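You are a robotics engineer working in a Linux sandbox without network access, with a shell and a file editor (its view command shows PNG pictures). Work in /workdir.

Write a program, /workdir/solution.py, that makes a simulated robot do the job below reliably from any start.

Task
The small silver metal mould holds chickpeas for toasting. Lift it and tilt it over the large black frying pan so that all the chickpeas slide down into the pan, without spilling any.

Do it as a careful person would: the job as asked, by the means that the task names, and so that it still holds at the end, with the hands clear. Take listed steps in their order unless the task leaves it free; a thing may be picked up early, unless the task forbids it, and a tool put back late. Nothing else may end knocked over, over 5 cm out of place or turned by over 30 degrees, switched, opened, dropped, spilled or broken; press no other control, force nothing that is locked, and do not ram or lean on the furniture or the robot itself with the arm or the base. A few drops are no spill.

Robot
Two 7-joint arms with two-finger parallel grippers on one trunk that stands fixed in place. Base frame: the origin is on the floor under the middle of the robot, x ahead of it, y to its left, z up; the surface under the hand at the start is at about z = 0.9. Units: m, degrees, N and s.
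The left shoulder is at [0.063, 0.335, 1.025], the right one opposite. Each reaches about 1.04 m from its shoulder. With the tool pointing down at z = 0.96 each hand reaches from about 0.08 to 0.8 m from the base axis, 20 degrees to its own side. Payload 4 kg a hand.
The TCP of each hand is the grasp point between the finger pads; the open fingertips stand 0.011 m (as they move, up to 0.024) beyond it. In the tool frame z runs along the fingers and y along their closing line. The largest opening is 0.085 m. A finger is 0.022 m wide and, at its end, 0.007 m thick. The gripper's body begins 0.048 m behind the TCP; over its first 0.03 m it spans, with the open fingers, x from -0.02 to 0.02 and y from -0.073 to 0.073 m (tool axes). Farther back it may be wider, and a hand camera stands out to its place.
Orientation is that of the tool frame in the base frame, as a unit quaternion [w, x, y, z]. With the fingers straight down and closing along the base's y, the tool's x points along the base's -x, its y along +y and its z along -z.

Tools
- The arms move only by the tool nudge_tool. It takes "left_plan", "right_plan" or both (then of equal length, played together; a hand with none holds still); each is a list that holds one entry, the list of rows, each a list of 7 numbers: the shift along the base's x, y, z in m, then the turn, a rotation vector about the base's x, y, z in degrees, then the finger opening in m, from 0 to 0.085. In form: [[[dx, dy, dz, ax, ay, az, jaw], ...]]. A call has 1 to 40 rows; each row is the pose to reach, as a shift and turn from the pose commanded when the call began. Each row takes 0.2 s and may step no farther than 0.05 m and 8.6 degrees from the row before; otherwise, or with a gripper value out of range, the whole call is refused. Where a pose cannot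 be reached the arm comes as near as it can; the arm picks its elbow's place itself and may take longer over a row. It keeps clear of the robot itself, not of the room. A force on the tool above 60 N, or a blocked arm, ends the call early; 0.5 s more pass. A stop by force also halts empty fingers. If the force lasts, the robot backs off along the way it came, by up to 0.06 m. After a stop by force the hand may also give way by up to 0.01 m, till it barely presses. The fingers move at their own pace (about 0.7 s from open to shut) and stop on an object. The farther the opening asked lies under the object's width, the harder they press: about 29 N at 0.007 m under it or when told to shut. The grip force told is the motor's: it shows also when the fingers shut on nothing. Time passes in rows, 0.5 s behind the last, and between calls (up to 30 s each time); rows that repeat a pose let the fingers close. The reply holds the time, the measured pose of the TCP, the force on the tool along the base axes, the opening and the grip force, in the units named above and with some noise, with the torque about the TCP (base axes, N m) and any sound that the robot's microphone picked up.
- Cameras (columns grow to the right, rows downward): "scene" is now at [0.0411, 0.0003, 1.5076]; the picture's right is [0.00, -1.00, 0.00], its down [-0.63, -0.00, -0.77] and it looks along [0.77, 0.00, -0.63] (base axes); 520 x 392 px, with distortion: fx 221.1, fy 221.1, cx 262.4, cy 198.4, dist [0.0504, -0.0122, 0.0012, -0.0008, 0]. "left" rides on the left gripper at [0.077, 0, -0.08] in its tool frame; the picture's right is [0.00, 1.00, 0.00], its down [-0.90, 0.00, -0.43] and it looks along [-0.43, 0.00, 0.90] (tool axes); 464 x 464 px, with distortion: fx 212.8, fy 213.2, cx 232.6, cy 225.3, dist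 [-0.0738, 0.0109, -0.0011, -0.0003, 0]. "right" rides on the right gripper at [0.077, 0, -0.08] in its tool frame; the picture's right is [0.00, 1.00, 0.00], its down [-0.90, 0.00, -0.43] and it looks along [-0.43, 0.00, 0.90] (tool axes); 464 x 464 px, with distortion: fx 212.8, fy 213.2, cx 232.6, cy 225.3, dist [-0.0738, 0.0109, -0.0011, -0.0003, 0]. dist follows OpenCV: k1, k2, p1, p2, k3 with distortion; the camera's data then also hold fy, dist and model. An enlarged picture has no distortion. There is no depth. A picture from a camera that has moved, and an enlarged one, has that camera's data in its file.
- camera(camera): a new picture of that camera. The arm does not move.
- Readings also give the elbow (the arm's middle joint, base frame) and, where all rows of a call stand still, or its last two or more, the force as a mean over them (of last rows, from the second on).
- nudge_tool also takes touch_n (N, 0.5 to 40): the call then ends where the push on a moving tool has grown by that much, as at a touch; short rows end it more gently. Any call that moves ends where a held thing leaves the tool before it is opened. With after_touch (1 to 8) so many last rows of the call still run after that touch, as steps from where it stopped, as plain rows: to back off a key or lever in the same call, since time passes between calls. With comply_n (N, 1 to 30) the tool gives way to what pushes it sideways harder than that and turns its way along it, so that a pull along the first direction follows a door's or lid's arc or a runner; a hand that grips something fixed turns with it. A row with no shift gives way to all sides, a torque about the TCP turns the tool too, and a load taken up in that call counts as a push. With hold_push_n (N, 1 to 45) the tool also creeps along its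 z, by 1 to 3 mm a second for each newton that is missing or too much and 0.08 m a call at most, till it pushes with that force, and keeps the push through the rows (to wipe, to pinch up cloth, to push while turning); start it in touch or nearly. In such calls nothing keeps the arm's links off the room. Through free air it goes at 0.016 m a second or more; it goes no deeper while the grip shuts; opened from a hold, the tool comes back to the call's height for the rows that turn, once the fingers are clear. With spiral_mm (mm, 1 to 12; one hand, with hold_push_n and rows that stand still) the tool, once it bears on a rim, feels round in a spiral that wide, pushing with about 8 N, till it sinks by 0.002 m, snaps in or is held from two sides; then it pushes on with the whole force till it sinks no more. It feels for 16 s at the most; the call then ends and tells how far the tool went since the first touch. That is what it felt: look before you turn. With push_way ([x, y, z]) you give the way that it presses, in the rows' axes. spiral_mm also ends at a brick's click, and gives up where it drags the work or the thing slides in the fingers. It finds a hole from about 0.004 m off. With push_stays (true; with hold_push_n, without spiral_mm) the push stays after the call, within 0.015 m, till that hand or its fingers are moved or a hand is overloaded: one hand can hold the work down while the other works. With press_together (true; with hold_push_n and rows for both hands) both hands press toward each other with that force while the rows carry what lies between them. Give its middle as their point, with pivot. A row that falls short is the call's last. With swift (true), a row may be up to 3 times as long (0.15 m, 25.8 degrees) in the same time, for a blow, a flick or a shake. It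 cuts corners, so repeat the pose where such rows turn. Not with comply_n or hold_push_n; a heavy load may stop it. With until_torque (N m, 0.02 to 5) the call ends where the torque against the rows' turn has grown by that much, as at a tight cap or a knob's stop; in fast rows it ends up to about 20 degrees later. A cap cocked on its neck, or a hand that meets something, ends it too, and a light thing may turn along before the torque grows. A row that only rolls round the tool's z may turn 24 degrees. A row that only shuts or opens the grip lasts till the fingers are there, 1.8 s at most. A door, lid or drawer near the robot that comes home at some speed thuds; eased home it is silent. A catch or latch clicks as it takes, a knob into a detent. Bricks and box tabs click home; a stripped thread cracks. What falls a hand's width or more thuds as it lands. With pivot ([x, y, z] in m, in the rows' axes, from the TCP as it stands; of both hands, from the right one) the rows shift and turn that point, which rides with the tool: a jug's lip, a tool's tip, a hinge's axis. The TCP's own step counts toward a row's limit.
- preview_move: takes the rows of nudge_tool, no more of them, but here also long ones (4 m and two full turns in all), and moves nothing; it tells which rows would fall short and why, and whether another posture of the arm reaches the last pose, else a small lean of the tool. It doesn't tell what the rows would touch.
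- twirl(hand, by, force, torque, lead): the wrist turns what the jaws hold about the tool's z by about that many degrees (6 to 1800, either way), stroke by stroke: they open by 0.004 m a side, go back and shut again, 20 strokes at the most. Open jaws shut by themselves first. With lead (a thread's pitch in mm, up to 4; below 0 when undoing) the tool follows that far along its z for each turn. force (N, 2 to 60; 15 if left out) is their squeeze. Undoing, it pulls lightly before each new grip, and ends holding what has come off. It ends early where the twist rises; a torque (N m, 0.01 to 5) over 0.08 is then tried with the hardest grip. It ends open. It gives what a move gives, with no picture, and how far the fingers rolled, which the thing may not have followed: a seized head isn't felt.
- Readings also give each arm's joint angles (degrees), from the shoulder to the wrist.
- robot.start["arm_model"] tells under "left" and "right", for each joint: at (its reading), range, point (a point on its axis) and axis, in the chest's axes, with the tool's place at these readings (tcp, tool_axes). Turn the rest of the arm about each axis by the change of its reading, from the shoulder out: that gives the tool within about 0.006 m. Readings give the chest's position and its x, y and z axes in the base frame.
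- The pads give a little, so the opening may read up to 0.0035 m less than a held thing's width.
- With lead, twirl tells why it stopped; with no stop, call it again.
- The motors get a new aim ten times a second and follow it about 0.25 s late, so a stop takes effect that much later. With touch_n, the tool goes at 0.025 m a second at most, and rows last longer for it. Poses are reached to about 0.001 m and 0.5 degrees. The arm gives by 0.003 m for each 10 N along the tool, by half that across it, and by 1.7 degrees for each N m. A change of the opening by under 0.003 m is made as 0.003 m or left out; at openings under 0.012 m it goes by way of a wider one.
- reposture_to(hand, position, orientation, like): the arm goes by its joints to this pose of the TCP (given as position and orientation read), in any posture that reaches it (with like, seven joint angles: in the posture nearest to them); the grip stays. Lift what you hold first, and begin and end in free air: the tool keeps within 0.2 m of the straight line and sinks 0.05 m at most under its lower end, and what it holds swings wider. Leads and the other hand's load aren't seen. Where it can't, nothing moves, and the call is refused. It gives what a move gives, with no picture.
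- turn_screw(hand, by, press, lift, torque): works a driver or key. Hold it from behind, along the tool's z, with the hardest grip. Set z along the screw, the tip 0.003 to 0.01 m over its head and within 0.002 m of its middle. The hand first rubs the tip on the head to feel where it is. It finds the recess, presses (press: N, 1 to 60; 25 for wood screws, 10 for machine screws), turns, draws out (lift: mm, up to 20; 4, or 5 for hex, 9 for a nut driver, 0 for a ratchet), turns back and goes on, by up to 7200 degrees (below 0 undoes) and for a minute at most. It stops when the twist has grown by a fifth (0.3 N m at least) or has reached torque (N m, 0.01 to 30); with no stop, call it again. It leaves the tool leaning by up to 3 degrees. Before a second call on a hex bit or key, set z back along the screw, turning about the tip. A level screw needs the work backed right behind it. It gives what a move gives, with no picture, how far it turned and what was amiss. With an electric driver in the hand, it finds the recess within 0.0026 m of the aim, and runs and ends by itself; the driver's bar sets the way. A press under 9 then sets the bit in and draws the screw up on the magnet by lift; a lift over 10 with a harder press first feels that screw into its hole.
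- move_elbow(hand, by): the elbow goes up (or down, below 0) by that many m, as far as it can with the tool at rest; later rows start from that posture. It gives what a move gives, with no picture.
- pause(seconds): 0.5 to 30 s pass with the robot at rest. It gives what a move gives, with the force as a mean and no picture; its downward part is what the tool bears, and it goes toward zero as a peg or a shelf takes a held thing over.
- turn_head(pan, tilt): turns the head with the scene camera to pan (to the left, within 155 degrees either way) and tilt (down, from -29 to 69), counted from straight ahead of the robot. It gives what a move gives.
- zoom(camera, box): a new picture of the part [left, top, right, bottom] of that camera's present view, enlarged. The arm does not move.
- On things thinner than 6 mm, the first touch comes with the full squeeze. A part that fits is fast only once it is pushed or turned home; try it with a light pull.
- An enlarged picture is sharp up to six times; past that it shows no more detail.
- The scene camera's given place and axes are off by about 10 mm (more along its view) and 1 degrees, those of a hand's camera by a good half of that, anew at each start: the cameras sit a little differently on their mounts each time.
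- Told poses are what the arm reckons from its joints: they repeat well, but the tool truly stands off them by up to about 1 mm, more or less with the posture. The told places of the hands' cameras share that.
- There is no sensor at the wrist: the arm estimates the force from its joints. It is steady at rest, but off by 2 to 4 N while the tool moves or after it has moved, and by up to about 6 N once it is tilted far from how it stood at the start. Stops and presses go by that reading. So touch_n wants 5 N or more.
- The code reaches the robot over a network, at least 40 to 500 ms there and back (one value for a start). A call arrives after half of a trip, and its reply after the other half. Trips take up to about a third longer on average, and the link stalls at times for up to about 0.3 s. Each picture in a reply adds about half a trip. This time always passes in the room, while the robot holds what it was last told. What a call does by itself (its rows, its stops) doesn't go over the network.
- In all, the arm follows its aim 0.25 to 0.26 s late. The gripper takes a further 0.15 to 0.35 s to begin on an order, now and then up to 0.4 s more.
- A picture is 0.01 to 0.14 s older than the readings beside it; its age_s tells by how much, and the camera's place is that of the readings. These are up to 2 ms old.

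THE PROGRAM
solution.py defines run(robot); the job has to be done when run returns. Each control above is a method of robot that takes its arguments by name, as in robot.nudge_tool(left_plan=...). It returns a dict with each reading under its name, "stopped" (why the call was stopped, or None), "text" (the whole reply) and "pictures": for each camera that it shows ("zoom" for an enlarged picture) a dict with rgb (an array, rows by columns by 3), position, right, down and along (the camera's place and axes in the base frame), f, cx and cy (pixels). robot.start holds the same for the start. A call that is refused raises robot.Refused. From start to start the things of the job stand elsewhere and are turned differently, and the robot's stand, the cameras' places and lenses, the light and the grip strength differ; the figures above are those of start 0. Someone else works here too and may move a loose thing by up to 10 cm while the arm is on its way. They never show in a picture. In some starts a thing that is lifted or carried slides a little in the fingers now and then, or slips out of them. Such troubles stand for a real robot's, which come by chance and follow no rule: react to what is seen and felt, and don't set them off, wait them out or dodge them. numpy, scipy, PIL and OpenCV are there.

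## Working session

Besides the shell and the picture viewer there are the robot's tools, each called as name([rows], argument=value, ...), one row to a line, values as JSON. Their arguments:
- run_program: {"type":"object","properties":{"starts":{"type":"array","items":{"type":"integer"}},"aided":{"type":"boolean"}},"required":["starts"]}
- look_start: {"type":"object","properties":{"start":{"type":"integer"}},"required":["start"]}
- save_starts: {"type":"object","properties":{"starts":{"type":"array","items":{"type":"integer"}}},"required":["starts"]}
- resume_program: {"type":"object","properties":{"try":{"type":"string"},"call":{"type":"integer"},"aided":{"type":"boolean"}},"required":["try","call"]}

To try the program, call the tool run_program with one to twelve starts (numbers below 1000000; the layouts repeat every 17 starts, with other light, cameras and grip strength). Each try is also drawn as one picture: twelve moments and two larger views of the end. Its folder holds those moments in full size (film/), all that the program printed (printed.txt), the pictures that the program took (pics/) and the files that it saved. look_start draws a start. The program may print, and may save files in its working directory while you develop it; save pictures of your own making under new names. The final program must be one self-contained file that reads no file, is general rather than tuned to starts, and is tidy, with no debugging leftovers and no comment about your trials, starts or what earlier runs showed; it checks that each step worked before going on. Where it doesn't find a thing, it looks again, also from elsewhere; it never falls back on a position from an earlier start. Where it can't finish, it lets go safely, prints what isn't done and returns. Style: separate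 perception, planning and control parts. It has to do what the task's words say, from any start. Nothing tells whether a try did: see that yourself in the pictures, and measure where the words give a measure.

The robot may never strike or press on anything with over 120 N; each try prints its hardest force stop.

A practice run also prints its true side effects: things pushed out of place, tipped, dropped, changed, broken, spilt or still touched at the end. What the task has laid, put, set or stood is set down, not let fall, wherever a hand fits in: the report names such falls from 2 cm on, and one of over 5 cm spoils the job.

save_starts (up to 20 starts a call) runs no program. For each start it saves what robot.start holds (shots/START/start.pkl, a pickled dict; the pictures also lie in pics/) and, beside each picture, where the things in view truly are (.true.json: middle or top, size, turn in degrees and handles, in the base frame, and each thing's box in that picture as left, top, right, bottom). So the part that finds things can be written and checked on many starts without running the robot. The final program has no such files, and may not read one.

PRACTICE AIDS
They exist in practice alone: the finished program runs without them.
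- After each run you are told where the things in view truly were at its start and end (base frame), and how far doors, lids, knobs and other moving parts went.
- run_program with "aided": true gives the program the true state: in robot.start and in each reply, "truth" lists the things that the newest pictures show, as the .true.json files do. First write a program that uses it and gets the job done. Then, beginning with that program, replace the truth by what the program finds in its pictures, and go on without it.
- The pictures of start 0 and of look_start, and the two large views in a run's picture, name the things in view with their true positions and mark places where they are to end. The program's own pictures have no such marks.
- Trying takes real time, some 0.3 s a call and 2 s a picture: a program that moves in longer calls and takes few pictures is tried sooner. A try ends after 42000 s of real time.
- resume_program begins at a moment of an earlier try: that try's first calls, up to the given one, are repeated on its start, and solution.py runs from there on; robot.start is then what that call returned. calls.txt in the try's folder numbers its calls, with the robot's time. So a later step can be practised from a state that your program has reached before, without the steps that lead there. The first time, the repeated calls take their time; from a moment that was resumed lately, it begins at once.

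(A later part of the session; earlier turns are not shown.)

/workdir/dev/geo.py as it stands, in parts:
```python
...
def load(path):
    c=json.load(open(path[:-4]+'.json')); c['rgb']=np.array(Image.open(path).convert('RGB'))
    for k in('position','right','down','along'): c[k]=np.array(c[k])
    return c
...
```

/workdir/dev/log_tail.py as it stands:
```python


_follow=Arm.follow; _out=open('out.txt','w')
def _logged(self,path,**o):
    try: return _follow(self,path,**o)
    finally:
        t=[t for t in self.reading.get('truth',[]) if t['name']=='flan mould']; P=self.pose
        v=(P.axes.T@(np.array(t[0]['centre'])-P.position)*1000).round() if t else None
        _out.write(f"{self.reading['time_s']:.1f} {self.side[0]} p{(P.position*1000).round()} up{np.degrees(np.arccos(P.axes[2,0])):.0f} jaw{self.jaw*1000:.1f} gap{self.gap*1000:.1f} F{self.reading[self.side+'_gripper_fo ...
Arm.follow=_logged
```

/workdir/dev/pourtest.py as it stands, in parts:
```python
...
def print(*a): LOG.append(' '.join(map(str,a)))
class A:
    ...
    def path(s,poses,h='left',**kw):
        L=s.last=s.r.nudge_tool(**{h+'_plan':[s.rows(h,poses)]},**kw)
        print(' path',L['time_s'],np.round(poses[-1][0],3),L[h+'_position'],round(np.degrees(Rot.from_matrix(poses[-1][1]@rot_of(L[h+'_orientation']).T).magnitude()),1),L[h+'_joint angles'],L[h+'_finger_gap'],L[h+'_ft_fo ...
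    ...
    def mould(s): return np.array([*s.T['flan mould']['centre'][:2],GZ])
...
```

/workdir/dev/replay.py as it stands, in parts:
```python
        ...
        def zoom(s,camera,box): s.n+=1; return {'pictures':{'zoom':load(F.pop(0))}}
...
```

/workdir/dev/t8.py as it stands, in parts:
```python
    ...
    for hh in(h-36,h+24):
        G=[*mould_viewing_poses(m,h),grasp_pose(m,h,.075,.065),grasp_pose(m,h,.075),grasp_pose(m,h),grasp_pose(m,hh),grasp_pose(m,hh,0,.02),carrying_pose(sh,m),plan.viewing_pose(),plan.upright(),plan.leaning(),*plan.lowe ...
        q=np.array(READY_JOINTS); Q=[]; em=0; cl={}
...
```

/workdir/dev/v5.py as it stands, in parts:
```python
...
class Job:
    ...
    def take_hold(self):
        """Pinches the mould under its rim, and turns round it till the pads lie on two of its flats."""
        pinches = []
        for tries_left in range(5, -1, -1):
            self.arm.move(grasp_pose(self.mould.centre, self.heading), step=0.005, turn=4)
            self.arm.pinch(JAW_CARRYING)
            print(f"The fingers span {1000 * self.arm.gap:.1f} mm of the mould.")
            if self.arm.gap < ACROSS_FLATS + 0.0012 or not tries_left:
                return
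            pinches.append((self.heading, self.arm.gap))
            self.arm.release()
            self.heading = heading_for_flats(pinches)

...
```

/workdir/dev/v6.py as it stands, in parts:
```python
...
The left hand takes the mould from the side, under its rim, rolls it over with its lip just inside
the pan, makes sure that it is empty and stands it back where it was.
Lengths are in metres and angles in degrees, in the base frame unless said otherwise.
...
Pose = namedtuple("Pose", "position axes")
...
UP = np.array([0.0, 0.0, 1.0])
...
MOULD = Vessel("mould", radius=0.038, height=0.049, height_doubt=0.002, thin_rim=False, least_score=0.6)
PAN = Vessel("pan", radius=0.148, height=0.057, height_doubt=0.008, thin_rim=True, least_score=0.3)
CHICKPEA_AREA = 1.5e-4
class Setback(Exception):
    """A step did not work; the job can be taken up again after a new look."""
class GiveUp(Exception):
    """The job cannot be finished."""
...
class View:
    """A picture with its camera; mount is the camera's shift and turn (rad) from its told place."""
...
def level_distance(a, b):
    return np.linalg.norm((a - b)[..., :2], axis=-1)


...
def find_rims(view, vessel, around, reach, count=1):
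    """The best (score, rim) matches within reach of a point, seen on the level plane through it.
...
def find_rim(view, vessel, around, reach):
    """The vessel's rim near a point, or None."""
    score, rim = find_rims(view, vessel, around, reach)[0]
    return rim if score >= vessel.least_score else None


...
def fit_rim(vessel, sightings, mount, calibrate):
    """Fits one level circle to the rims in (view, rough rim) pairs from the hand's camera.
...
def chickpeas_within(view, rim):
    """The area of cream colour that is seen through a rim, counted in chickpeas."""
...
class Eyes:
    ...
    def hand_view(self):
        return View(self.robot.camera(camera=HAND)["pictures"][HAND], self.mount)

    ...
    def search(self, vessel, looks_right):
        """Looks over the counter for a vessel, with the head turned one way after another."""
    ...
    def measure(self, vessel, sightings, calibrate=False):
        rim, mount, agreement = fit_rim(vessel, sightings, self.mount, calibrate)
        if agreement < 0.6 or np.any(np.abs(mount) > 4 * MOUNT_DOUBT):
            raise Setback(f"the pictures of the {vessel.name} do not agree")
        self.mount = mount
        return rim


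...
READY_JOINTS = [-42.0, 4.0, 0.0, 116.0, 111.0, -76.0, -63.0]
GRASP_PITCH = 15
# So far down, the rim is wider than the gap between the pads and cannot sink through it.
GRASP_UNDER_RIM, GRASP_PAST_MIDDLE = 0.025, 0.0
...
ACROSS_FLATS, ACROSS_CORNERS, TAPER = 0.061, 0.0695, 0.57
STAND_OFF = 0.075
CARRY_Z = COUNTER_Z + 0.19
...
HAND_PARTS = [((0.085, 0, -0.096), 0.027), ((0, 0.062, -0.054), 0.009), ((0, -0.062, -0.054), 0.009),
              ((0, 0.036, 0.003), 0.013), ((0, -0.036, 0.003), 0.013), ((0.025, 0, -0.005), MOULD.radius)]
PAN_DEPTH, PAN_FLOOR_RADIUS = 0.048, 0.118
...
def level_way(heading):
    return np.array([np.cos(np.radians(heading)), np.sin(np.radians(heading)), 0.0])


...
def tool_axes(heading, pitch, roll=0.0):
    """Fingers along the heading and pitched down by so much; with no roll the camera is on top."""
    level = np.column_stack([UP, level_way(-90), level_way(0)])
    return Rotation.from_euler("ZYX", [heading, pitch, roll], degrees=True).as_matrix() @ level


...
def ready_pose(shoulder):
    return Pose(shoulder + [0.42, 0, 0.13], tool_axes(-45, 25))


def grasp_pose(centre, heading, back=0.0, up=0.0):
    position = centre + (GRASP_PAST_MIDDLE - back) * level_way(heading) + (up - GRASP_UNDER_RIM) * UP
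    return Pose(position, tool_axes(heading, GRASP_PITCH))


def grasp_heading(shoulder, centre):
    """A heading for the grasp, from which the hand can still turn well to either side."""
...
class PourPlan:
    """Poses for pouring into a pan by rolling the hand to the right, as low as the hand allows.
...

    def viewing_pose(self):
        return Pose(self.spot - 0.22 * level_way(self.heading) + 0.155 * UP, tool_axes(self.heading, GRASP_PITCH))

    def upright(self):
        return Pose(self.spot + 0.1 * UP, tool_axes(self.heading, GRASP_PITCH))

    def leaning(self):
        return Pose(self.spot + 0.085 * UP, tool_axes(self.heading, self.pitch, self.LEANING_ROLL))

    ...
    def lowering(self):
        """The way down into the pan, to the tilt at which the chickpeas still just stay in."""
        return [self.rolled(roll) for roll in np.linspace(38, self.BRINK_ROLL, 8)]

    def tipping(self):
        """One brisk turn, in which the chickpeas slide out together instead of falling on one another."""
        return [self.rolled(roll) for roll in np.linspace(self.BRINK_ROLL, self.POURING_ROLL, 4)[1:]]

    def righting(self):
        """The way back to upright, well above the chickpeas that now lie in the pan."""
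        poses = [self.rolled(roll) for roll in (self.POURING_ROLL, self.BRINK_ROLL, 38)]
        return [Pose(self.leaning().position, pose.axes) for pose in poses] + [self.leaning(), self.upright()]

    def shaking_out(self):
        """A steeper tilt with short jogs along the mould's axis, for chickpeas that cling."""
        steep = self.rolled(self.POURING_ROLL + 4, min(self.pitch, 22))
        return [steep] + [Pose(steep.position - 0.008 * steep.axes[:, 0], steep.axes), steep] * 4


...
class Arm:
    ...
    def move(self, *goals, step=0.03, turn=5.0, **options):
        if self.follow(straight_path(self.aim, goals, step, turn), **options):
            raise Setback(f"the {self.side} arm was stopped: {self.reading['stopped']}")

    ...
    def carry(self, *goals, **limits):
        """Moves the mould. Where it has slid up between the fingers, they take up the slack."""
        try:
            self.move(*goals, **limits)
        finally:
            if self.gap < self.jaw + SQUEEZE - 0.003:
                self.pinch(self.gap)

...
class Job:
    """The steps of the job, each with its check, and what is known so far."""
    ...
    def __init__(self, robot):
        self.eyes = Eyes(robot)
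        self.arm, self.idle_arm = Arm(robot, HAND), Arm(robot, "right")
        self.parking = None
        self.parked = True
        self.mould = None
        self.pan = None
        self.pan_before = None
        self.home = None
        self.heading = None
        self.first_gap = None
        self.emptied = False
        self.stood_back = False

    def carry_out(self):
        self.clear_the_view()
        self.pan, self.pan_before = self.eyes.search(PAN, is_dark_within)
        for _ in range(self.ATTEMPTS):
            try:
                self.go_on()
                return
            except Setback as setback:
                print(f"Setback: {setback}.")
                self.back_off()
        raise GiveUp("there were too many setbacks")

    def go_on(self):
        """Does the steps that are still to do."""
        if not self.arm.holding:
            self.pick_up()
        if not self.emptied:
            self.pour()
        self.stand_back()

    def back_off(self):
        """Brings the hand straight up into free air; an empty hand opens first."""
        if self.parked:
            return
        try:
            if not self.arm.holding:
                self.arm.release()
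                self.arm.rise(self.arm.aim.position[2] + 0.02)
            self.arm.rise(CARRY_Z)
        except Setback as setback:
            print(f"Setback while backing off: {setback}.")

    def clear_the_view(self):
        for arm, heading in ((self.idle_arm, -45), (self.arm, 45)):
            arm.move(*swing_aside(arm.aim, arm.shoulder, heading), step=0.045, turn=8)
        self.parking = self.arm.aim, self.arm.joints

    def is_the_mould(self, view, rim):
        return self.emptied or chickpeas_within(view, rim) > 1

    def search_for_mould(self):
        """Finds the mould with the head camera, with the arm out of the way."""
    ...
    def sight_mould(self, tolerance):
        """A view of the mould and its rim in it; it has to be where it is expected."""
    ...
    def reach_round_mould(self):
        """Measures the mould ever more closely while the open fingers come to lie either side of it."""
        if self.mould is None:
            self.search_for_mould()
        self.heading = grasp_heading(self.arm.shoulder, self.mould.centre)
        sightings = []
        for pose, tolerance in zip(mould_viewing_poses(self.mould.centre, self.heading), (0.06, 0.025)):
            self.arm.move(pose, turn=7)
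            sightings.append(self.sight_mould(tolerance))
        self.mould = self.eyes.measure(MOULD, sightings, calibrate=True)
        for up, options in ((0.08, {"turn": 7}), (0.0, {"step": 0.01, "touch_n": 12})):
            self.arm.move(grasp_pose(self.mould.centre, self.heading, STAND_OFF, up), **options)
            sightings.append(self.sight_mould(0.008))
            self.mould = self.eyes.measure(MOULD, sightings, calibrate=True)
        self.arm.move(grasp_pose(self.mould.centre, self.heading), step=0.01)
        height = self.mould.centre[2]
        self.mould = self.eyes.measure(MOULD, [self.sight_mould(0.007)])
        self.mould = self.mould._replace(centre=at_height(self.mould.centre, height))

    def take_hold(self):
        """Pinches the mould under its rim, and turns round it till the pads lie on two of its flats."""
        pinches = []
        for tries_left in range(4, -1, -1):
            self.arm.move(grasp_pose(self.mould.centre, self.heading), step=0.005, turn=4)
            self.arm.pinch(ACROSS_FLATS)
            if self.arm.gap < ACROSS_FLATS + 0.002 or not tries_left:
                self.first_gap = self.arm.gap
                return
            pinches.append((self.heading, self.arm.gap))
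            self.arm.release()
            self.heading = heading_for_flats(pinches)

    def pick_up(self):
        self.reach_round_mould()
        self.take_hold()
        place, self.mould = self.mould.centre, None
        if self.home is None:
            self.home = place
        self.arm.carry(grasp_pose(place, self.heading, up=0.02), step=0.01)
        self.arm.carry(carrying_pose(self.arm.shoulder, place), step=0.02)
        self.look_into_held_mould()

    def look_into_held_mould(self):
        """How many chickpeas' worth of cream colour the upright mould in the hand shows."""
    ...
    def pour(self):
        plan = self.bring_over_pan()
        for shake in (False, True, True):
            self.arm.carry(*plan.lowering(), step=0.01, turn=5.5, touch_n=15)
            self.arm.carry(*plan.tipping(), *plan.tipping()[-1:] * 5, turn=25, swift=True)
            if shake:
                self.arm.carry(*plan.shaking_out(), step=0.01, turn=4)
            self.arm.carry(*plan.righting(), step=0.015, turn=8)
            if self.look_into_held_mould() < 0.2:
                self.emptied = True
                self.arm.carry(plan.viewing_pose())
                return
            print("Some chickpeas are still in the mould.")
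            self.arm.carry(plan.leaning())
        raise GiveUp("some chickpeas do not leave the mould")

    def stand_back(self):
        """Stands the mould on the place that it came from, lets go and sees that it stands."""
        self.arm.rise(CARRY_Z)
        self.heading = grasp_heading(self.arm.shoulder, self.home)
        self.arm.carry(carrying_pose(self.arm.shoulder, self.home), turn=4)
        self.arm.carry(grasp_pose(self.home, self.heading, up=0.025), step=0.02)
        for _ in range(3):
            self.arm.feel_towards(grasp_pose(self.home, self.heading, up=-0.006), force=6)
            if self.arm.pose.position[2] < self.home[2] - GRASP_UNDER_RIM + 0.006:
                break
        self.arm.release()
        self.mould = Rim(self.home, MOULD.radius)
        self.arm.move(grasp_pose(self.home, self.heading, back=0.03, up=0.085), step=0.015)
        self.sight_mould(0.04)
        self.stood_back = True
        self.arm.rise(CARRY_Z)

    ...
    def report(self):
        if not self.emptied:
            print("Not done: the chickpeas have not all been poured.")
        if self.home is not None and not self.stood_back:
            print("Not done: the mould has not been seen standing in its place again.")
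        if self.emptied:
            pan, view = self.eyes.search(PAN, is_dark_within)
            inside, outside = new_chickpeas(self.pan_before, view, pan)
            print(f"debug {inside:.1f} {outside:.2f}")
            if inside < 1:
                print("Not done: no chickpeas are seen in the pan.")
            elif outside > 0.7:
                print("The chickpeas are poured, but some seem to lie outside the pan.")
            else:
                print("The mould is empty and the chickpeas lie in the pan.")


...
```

View /tmp/a.png

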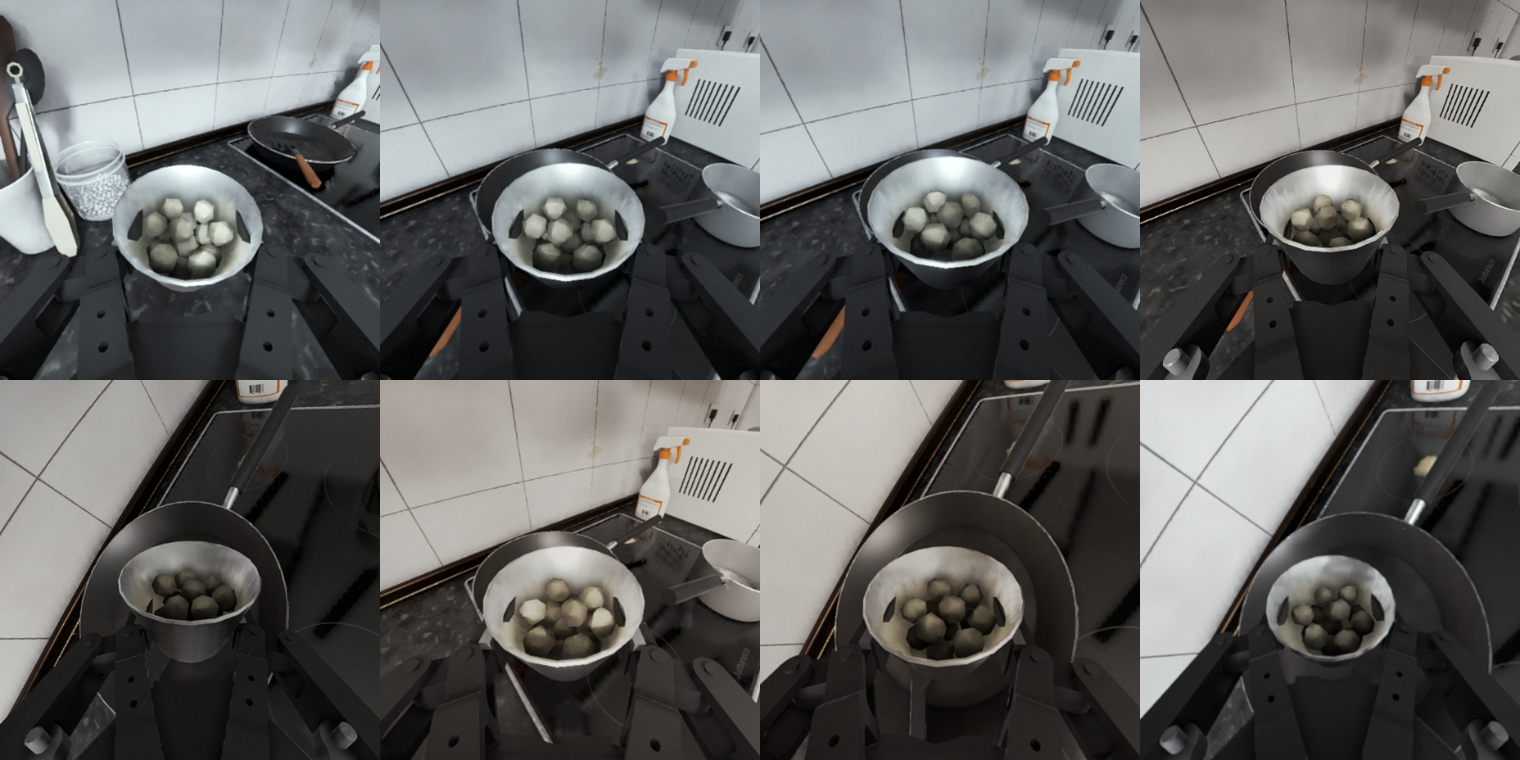

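View /tmp/b.png

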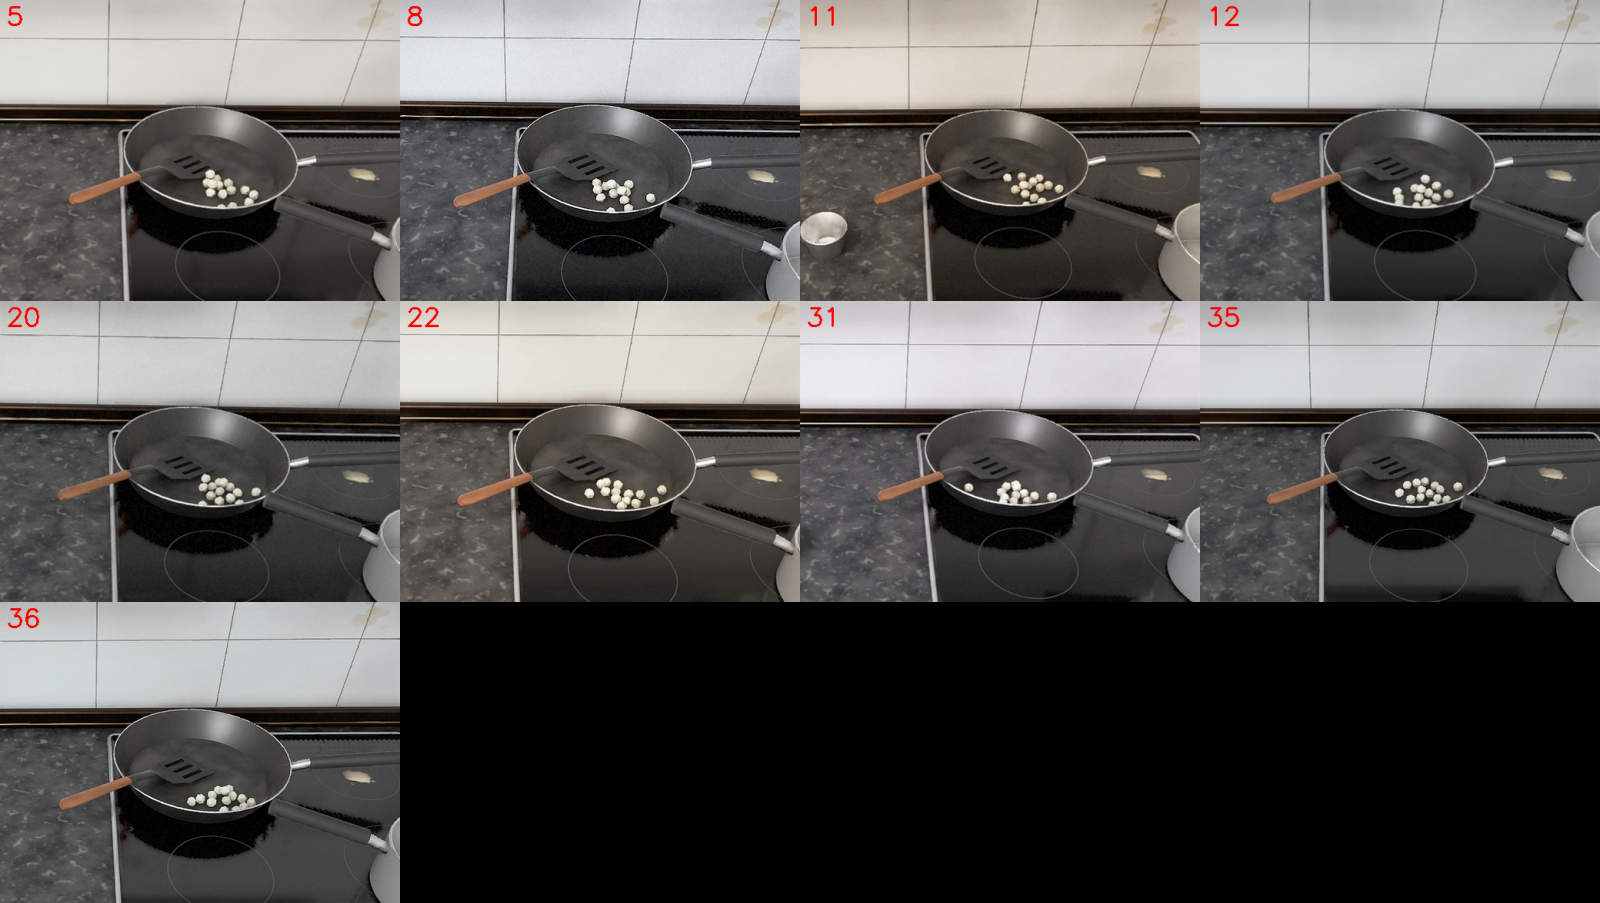

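```bash
cd /workdir && cat dev/geo.py | head -20; cat runs/025_start8/pics/036_left.json | head -c 600; cat > dev/t10.py <<'E'
import sys,glob,json,re,numpy as np,cv2
sys.dont_write_bytecode=True
sys.path.insert(0,'/workdir/dev')
import v6 as S
from geo import load
class VP(S.View):
    def project(self, points):
        pixels, seen = super().project(points)
        x, y = np.moveaxis((pixels - self.middle) / self.focal, -1, 0)
        return pixels, seen & (y < 0.33) & (np.hypot(x, y - 0.2) > 0.45)
def truth(s):
    for f in glob.glob(f'/workdir/shots/{s%17}/**/*.true.json',recursive=True):
        j=json.load(open(f)); j=j if isinstance(j,list) else j.get('things',j)
        for t in j:
            if t['name']=='large frying pan': pc=np.r_[np.array(t['centre'][:2])+[.015,.098],.957]
            if t['name']=='flan mould': m=np.r_[t['centre'][:2],.949]
    return pc,m
for d in sorted(glob.glob('/workdir/runs/02[45]_start*')):
    s=int(d.split('start')[1]); pc,m=truth(s); fs=sorted(glob.glob(d+'/pics/*_left.png'))[1:]
    sg=[]
    for f in fs[:4]:
        v=S.View(load(f)); r=S.find_rim(v,S.MOULD,m,.14)
        if r: sg.append((v,r))
    _,mount,_=S.fit_rim(S.MOULD,sg,np.zeros(6),True); n=0
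    for f in fs:
        v=VP(load(f),mount)
        if S.level_distance(v.position,pc)<.12 and abs(v.axes[0][2])>.25 and n<2:
            n+=1
            (s1,r1),(s2,_)=S.find_rims(v,S.PAN,pc+[.01,-.01,0],.04,1)+S.find_rims(v,S.PAN,pc+[.0,.09,0],.04,1)
            s0=S.find_rims(S.View(load(f),mount),S.PAN,pc,.03)[0][0]
            rim,_,ag=S.fit_rim(S.PAN,[(v,r1)],mount,False)
            print(d[-11:],f[-12:-9],'raw %.2f masked %.2f wrong %.2f'%(s0,s1,s2),((r1.centre-pc)*1000).round(),'fit',((rim.centre-pc)*1000).round(1),'R%.1f ag%.2f'%(rim.radius*1000,ag))
E
python dev/t10.py
```

```text
import numpy as np, json, cv2, pickle
from PIL import Image
def load(path):
    c=json.load(open(path[:-4]+'.json')); c['rgb']=np.array(Image.open(path).convert('RGB'))
    for k in('position','right','down','along'): c[k]=np.array(c[k])
    return c
def KD(c):
    return np.array([[c['f'],0,c['cx']],[0,c.get('fy',c['f']),c['cy']],[0,0,1.]]), np.array(c.get('dist',np.zeros(5)),float)
def rays(c,uv):
    K,D=KD(c); n=cv2.undistortPoints(np.array(uv,float).reshape(-1,1,2),K,D).reshape(-1,2)
    return n[:,:1]*c['right']+n[:,1:]*c['down']+c['along']
def proj(c,P):
    K,D=KD(c); Q=(np.array(P,float).reshape(-1,3)-c['position'])@np.array([c['right'],c['down'],c['along']]).T
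    return cv2.projectPoints(Q,np.zeros(3),np.zeros(3),K,D)[0].reshape(-1,2)
def onplane(c,uv,z):
    r=rays(c,uv); return c['position']+r*((z-c['position'][2])/r[:,2:])
def tri(obs):
    A=np.zeros((3,3));b=np.zeros(3)
    for c,uv in obs:
        r=rays(c,[uv])[0]; r/=np.linalg.norm(r); M=np.eye(3)-np.outer(r,r); A+=M;b+=M@c['position']
{"position": [0.686, -0.1789, 1.1436], "right": [-0.7756, -0.5023, -0.3823], "down": [-0.3988, 0.8593, -0.3201], "along": [0.4894, -0.0958, -0.8669], "f": 212.8, "cx": 232.6, "cy": 225.3, "fy": 213.2, "dist": [-0.0738, 0.0109, -0.0011, -0.0003, 0], "model": "radial", "age_s": 0.036}024_start11 036 raw 0.38 masked 0.29 wrong 0.13 [ 7. 10.  0.] fit [-3.2  3.8 15.5] R150.3 ag0.67
024_start14 037 raw 0.45 masked 0.36 wrong 0.16 [ 7. 13.  0.] fit [-3.7 -0.4  5.8] R148.8 ag0.84
/024_start2 036 raw 0.41 masked 0.31 wrong 0.14 [ 7. 10.  0.] fit [-2.4  3.5 15.4] R150.4 ag0.70
024_start20 053 raw 0.40 masked 0.26 wrong 0.12 [20.  6.  0.] fit [14.1  2.   6.9] R149.1 ag0.20
024_start22 036 raw 0.36 masked 0.25 wrong 0.12 [20.  3.  0.] fit [16.3 -2.3  3.3] R148.5 ag0.37
024_start31 037 raw 0.41 masked 0.28 wrong 0.13 [17.  6.  0.] fit [-3.4 -4.4  3.5] R148.5 ag0.50
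024_start35 041 raw 0.39 masked 0.31 wrong 0.14 [10. 13.  0.] fit [11.5  3.4  7.4] R149.1 ag0.32
024_start40 040 raw 0.44 masked 0.35 wrong 0.16 [3. 6. 0.] fit [-2.  -2.3  5.1] R148.8 ag1.00
/024_start5 036 raw 0.39 masked 0.31 wrong 0.14 [ 17. -10.   0.] fit [-3.8 -4.2  4.1] R148.7 ag0.78
/024_start8 036 raw 0.39 masked 0.37 wrong 0.16 [ 13. -10.   0.] fit [-2.4 -4.7  2.9] R148.5 ag0.85
025_start11 036 raw 0.38 masked 0.35 wrong 0.16 [ 3. -3.  0.] fit [-4.  -3.9  3.8] R148.6 ag1.00
025_start12 036 raw 0.38 masked 0.33 wrong 0.13 [ 13. -13.   0.] fit [-3.  -6.4  3.6] R148.6 ag0.77
/025_start2 065 raw 0.26 masked 0.17 wrong 0.09 [10. 10.  0.] fit [-2.4 -4.6  3.1] R148.5 ag0.73
/025_start2 074 raw 0.42 masked 0.38 wrong 0.16 [ 3. -3.  0.] fit [-2.8 -3.7  3.4] R148.6 ag1.00
025_start20 045 raw 0.38 masked 0.27 wrong 0.12 [20.  6.  0.] fit [13.5  1.7  5.9] R148.9 ag0.27
025_start22 053 raw 0.38 masked 0.30 wrong 0.13 [ 17. -13.   0.] fit [-2.2 -5.2  3.8] R148.6 ag0.75
025_start31 120 raw 0.41 masked 0.31 wrong 0.13 [10. 10.  0.] fit [ 0.1  1.8 10.2] R149.5 ag0.32
025_start33 045 raw 0.31 masked 0.21 wrong 0.11 [13. 13.  0.] fit [14.5  1.2  5.4] R148.8 ag0.15
025_start33 066 raw 0.26 masked 0.16 wrong 0.06 [30. -7.  0.] fit [ 27.2 -22.7   1.6] R148.2 ag0.12
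025_start35 053 raw 0.38 masked 0.29 wrong 0.13 [20.  3.  0.] fit [13.1  3.   6.3] R148.9 ag0.28
025_start36 053 raw 0.41 masked 0.33 wrong 0.15 [10. 10.  0.] fit [-0.8  5.7 16.5] R150.5 ag0.68
025_start40 127 raw 0.56 masked 0.44 wrong 0.16 [ 7. -3.  0.] fit [-1.3 -4.2  3.2] R148.4 ag0.97
/025_start5 036 raw 0.35 masked 0.27 wrong 0.13 [13.  3.  0.] fit [10.6  1.1  4.8] R148.7 ag0.33
/025_start8 036 raw 0.40 masked 0.32 wrong 0.14 [ 7. 10.  0.] fit [-2.9  3.4 15.1] R150.4 ag0.64
```

```bash
cd /workdir && cat > dev/t11.py <<'E'
import sys,glob,json,re,numpy as np,cv2
sys.dont_write_bytecode=True
sys.path.insert(0,'/workdir/dev')
import v6 as S
from geo import load
exec(open('/workdir/dev/t10.py').read().split('def truth')[1].split('for d in')[0].join(['def truth','']))
for d in sys.argv[1:]:
    s=int(d.split('start')[1]); pc,m=truth(s); o=[]
    for f in sorted(glob.glob(d+'/pics/*_zoom.png')):
        v=S.View(load(f))
        if np.linalg.norm(v.project(pc)[0]-v.size/2)<60:
            sc,r=S.find_rims(v,S.PAN,pc+np.r_[np.random.uniform(-.01,.01,2),0],.074)[0]
            o.append('%s %.2f %s R%.0f'%(f[-12:-9],sc,((r.centre-pc)[:2]*1000).round(),r.radius*1000))
    print(d[-8:],' | '.join(o))
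E
python dev/t11.py runs/025_start{2,33,40,5,8,20,31}; python - <<'E'
import cv2,numpy as np,glob
a=sorted(glob.glob('/workdir/runs/025_start33/pics/*zoom.png'))[3]; b=sorted(glob.glob('/workdir/runs/025_start2/pics/*zoom.png'))[3]
cv2.imwrite('/tmp/a.png',np.hstack([cv2.imread(a),cv2.imread(b)]))
E
```

```text
5_start2 006 0.77 [-12.  11.] R144 | 030 0.77 [-12.  12.] R144 | 041 0.63 [-16.  12.] R144 | 050 0.63 [-10.  14.] R144 | 059 0.61 [-16.  13.] R144 | 068 0.78 [-10.  12.] R144
_start33 006 0.73 [ -0. -15.] R152 | 038 0.75 [ -0. -13.] R152 | 049 0.73 [  3. -13.] R152 | 058 0.66 [ -2. -12.] R148 | 069 0.71 [  1. -13.] R148 | 078 0.68 [  2. -14.] R152 | 087 0.70 [  1. -12.] R148 | 096 0.67 [ -1. -13.] R152 | 105 0.70 [  0. -13.] R148
_start40 006 0.77 [  1. -17.] R152 | 121 0.77 [  1. -17.] R152
5_start5 006 0.79 [  2. -10.] R152 | 030 0.78 [  1. -10.] R152 | 059 0.74 [  1. -12.] R152
5_start8 006 0.71 [-24. -15.] R148 | 030 0.71 [-27. -18.] R148 | 058 0.67 [-28. -18.] R148
_start20 006 0.73 [-8.  6.] R144 | 039 0.73 [-8.  6.] R144 | 067 0.68 [-11.   2.] R148
_start31 006 0.74 [-4. -3.] R148 | 114 0.73 [-5. -4.] R148 | 141 0.69 [-8. -2.] R148
```

View /tmp/a.png

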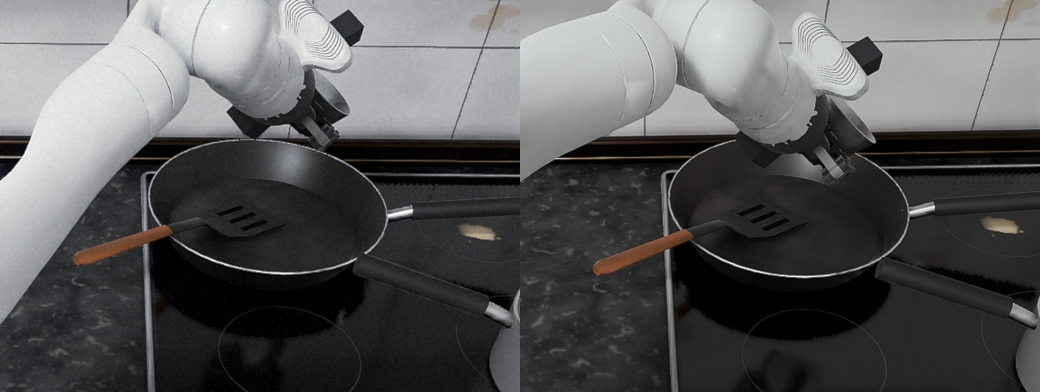

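```bash
cd /workdir && cat > dev/t12.py <<'E'
import sys,glob,json,re,numpy as np,cv2
sys.dont_write_bytecode=True
sys.path.insert(0,'/workdir/dev')
import v6 as S
from geo import load
exec(open('/workdir/dev/t10.py').read().split('def truth')[1].split('for d in')[0].join(['def truth','']))
o=[]
for d in sys.argv[1:]:
    if 'is empty' not in open(d+'/printed.txt').read(): continue
    s=int(d.split('start')[1]); pc,m=truth(s)
    v=S.View(load(sorted(glob.glob(d+'/pics/*_left.png'))[-1]))
    sc,r=S.find_rims(v,S.MOULD,m,.14)[0]
    o.append('%s:%.2f/%.2f'%(s,sc,S.chickpeas_within(v,r)))
print(' '.join(o))
E
python dev/t12.py runs/02[1345]_start*
cp dev/v6.py dev/v7.py && python - <<'E'
p='dev/v7.py'; s=open(p).read()
def rep(a,b):
    global s
    assert s.count(a)==1,(s.count(a),a)
    s=s.replace(a,b)
def cut(a,b,new):
    global s
    i=s.index(a); j=s.index(b,i); s=s[:i]+new+s[j:]
rep('''the pan, makes sure that it is empty and stands it back where it was.''','''the pan, stands it back where it was and looks whether it is empty.''')
rep('height=0.057, height_doubt=0.008','height=0.057, height_doubt=0.004')
cut('GRASP_PITCH = 15','STAND_OFF','''# So pitched, the hand keeps off the counter while its pads lie wholly under the mould's rim.
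GRASP_PITCH, GRASP_UNDER_RIM = 19, 0.022
# The mould tapers and is six-sided; these are its widths where the pads meet it.
ACROSS_FLATS, ACROSS_CORNERS = 0.063, 0.0712
''')
rep('''    position = centre + (GRASP_PAST_MIDDLE - back) * level_way(heading) + (up - GRASP_UNDER_RIM) * UP
    return Pose(position, tool_axes(heading, GRASP_PITCH))''','''    return Pose(centre - back * level_way(heading) + (up - GRASP_UNDER_RIM) * UP, tool_axes(heading, GRASP_PITCH))''')
rep('((0.025, 0, -0.005), MOULD.radius)','((0.022, 0, -0.005), MOULD.radius)')
rep('''    def viewing_pose(self):
        return Pose(self.spot - 0.22 * level_way(self.heading) + 0.155 * UP, tool_axes(self.heading, GRASP_PITCH))
''','''    def approach(self):
        return Pose(self.spot - 0.22 * level_way(self.heading) + 0.155 * UP, tool_axes(self.heading, GRASP_PITCH))

    def viewing_poses(self):
        """Two views of the whole rim, with the hand rolled either way."""
        return [Pose(self.spot - back * level_way(self.heading) + 0.17 * UP, tool_axes(self.heading, pitch, roll))
                for back, pitch, roll in ((0.2, 28, -30), (0.1, self.pitch, 45))]
''')
rep('''        self.pan = None
        self.pan_before = None
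''','''        self.pan = None
        self.pan_by_head = None
        self.pan_before = None
''')
rep('''        self.first_gap = None
        self.emptied = False
''','''        self.pours = 0
        self.poured = False
        self.emptied = False
''')
cut('    def carry_out(self):','    def back_off','''    def carry_out(self):
        self.clear_the_view()
        self.pan_by_head, self.pan_before = self.eyes.search(PAN, is_dark_within)
        for _ in range(self.ATTEMPTS):
            try:
                self.go_on()
                return
            except Setback as setback:
                print(f"Setback: {setback}.")
                self.back_off()
        raise GiveUp("there were too many setbacks")

    def go_on(self):
        """Does the steps that are still to do."""
        if not self.arm.holding:
            if self.mould is None:
                self.search_for_mould()
            if self.pan is None:
                self.measure_pan()
            self.pick_up()
        if not self.poured:
            self.pour()
        self.stand_back()
        if not self.emptied:
            self.poured = False
            raise Setback("some chickpeas are still in the mould")

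''')
rep('return self.emptied or chickpeas_within','return self.poured or chickpeas_within')
rep('''        if self.mould is None:
            self.search_for_mould()
        self.heading = grasp_heading(self.arm.shoulder, self.mould.centre)''','''        self.heading = grasp_heading(self.arm.shoulder, self.mould.centre)''')
rep('''            if self.arm.gap < ACROSS_FLATS + 0.002 or not tries_left:
                self.first_gap = self.arm.gap
''','''            if self.arm.gap < ACROSS_FLATS + 0.0012 or not tries_left:
''')
rep('''        place, self.mould = self.mould.centre, None
''','''        place, self.mould, self.stood_back = self.mould.centre, None, False
''')
cut('        self.look_into_held_mould()\n','    def stand_back','''
    def measure_pan(self):
        """Measures the pan's rim with the empty hand, whose camera a held mould would half cover."""
        rim, _ = self.eyes.search(PAN, is_dark_within)
        plan, sightings = PourPlan(self.arm.shoulder, rim), []
        self.arm.move(plan.approach(), step=0.04, turn=7)
        for pose in plan.viewing_poses():
            self.arm.move(pose, turn=8)
            view = self.eyes.hand_view()
            sightings.append((view, find_rim(view, PAN, rim.centre, 0.12)))
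        self.pan_by_head, _ = self.eyes.search(PAN, is_dark_within)
        self.arm.move(plan.approach(), ready_pose(self.arm.shoulder), step=0.04, turn=7)
        if any(rim is None for _, rim in sightings):
            raise Setback("the hand's camera does not see the pan where it was expected")
        self.pan = self.eyes.measure(PAN, sightings, calibrate=True)
        self.pan_sightings = sightings

    def pan_has_moved(self):
        """Looks for the pan with the head camera, and shifts its measured rim along if it has moved."""
        rim, _ = self.eyes.search(PAN, is_dark_within)
        shift = rim.centre - self.pan_by_head.centre
        print("debug shift", (shift * 1000).round()[:2])
        if np.linalg.norm(shift) < 0.01:
            return False
        self.pan, self.pan_by_head = self.pan._replace(centre=self.pan.centre + shift), rim
        return True

    def bring_over_pan(self):
        self.pan_has_moved()
        plan = PourPlan(self.arm.shoulder, self.pan)
        self.arm.carry(plan.approach(), turn=4)
        self.arm.carry(plan.upright(), plan.leaning(), step=0.025)
        if self.pan_has_moved():
            raise Setback("the pan is not where it was expected")
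        return plan

    def pour(self):
        """Tips the mould over in the pan; if it was tipped before, it is shaken out as well."""
        plan = self.bring_over_pan()
        self.arm.carry(*plan.lowering(), step=0.01, turn=5.5, touch_n=15)
        self.arm.carry(*plan.tipping(), *plan.tipping()[-1:] * 5, turn=25, swift=True)
        if self.pours:
            self.arm.carry(*plan.shaking_out(), step=0.01, turn=4)
        self.pours += 1
        self.poured = True
        self.arm.carry(*plan.righting(), step=0.015, turn=8)
        self.arm.carry(plan.approach())

''')
rep('lets go and sees that it stands."""','lets go and looks into it."""')
rep('up=-0.006), force=6)','up=-0.003), force=6)')
rep('''        self.sight_mould(0.04)
        self.stood_back = True''','''        self.emptied = chickpeas_within(*self.sight_mould(0.04)) < 0.5
        self.stood_back = True''')
rep('''        if self.emptied:
            pan, view''','''        if self.pours:
            pan, view''')
rep('''            else:
                print("The mould is empty''','''            elif self.emptied:
                print("The mould is empty''')
open(p,'w').write(s)
E
cat > dev/log_tail2.py <<'E'

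_pour=Job.pour
def _p(self):
    T=[t for t in self.eyes.robot.start.get('truth',[]) if t['name']=='large frying pan']
    if T:
        pc=np.r_[np.array(T[0]['centre'][:2])+[.015,.098],.957]
        r2=fit_rim(PAN,self.pan_sightings,self.eyes.mount,False)[0]
        print('pan err',((self.pan.centre-pc)*1000).round(1),'refit',((r2.centre-pc)*1000).round(1))
    _pour(self)
Job.pour=_p
E
sed -e 's/G=\[\*mould_viewing_poses/G=[plan.approach(),*plan.viewing_poses(),plan.approach(),ready_pose(sh),*mould_viewing_poses/; s/plan.viewing_pose()/plan.approach()/g' dev/t8.py > dev/t13.py; cd dev; python -B t13.py v7.py | cut -c1-150; cd ..; cat dev/v7.py dev/log_tail.py dev/log_tail2.py > solution.py
```

```text
17:0.94/0.00 18:0.95/0.00 2:0.94/0.00 20:0.90/0.00 22:0.94/0.00 31:0.94/0.00 33:0.30/0.00 35:0.55/0.00 36:0.96/0.00 40:0.95/0.00 5:0.91/0.00 14:0.96/0.00 20:0.91/0.00 22:0.93/0.00 31:0.95/0.00 35:0.92/0.00 40:0.94/0.00 5:0.92/0.00 8:0.88/0.00 11:0.93/0.00 12:0.88/0.00 20:0.92/0.00 22:0.94/0.00 31:0.95/0.00 35:0.92/0.00 36:0.96/0.00 5:0.94/0.00 8:0.87/0.00
2.220446049250313e-16
0 h-68 b36 [-27. -22.] z [978, 979, 979, 988] e0.0054 j4 27-139 j5 -21/145 j6 -103 j7 -105/175 rim:cam6 turn:kn112 sauce:cam37
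1 h-51 b40 [-26. -23.] z [976, 977, 978, 983] e0.0032 j4 50-139 j5 -22/142 j6 -101 j7 -111/175 rim:cam6 turn:kn116 sauce:cam38
2 h-50 b40 [-27. -21.] z [976, 977, 978, 983] e0.0038 j4 39-139 j5 -22/140 j6 -99 j7 -118/175 rim:cam6 turn:kn113 sauce:cam40
3 h-84 b36 [-27. -22.] z [978, 979, 979, 988] e0.0054 j4 27-139 j5 -21/145 j6 -102 j7 -106/175 rim:cam6 turn:kn112 sauce:cam37
4 h-76 b39 [-28. -20.] z [977, 978, 978, 983] e0.0048 j4 26-138 j5 -20/133 j6 -85 j7 -144/175 rim:cam6 turn:kn111 sauce:cam43
5 h-60 b40 [-27. -21.] z [976, 977, 978, 983] e0.0038 j4 39-139 j5 -22/142 j6 -101 j7 -112/175 rim:cam6 turn:kn113 sauce:cam40
6 h-60 b40 [-28. -20.] z [976, 977, 978, 983] e0.0025 j4 54-138 j5 -23/135 j6 -89 j7 -136/175 rim:cam6 turn:kn112 sauce:cam43
7 h-44 b40 [-27. -21.] z [976, 977, 978, 983] e0.0038 j4 39-126 j5 -22/137 j6 -80 j7 -162/175 rim:cam6 turn:kn113 sauce:cam40
8 h-112 b40 [-27. -22.] z [976, 977, 978, 983] e0.0031 j4 63-138 j5 -22/150 j6 -103 j7 -96/175 rim:cam6 turn:kn114 sauce:cam40
9 h-70 b40 [-26. -23.] z [976, 977, 978, 983] e0.0032 j4 50-139 j5 -22/149 j6 -103 j7 -97/175 rim:cam6 turn:kn116 sauce:cam38
10 h-38 b36 [-27. -22.] z [978, 979, 979, 988] e0.0054 j4 27-124 j5 -21/141 j6 -81 j7 -167/175 rim:cam6 turn:kn112 sauce:cam37
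11 h-50 b40 [-27. -21.] z [976, 977, 978, 983] e0.0038 j4 39-136 j5 -22/134 j6 -80 j7 -155/175 rim:cam6 turn:kn113 sauce:cam40
12 h-99 b40 [-27. -21.] z [976, 977, 978, 983] e0.0038 j4 39-138 j5 -22/150 j6 -103 j7 -96/175 rim:cam6 turn:kn113 sauce:cam40
13 h-93 b39 [-28. -20.] z [977, 978, 978, 983] e0.0048 j4 26-138 j5 -20/151 j6 -103 j7 -93/175 rim:cam6 turn:kn111 sauce:cam43
14 h-47 b34 [-40.  -9.] z [978, 979, 979, 992] e0.0058 j4 25-131 j5 -21/135 j6 -80 j7 -158/175 rim:cam8 turn:kn18 sauce:cam38
15 h-33 b40 [-27. -21.] z [976, 977, 978, 983] e0.0038 j4 39-127 j5 -22/136 j6 -80 j7 -160/175 rim:cam6 turn:kn113 sauce:cam40
16 h-32 b36 [-27. -22.] z [978, 979, 979, 988] e0.0054 j4 27-133 j5 -21/134 j6 -80 j7 -157/175 rim:cam6 turn:kn112 sauce:cam37
```

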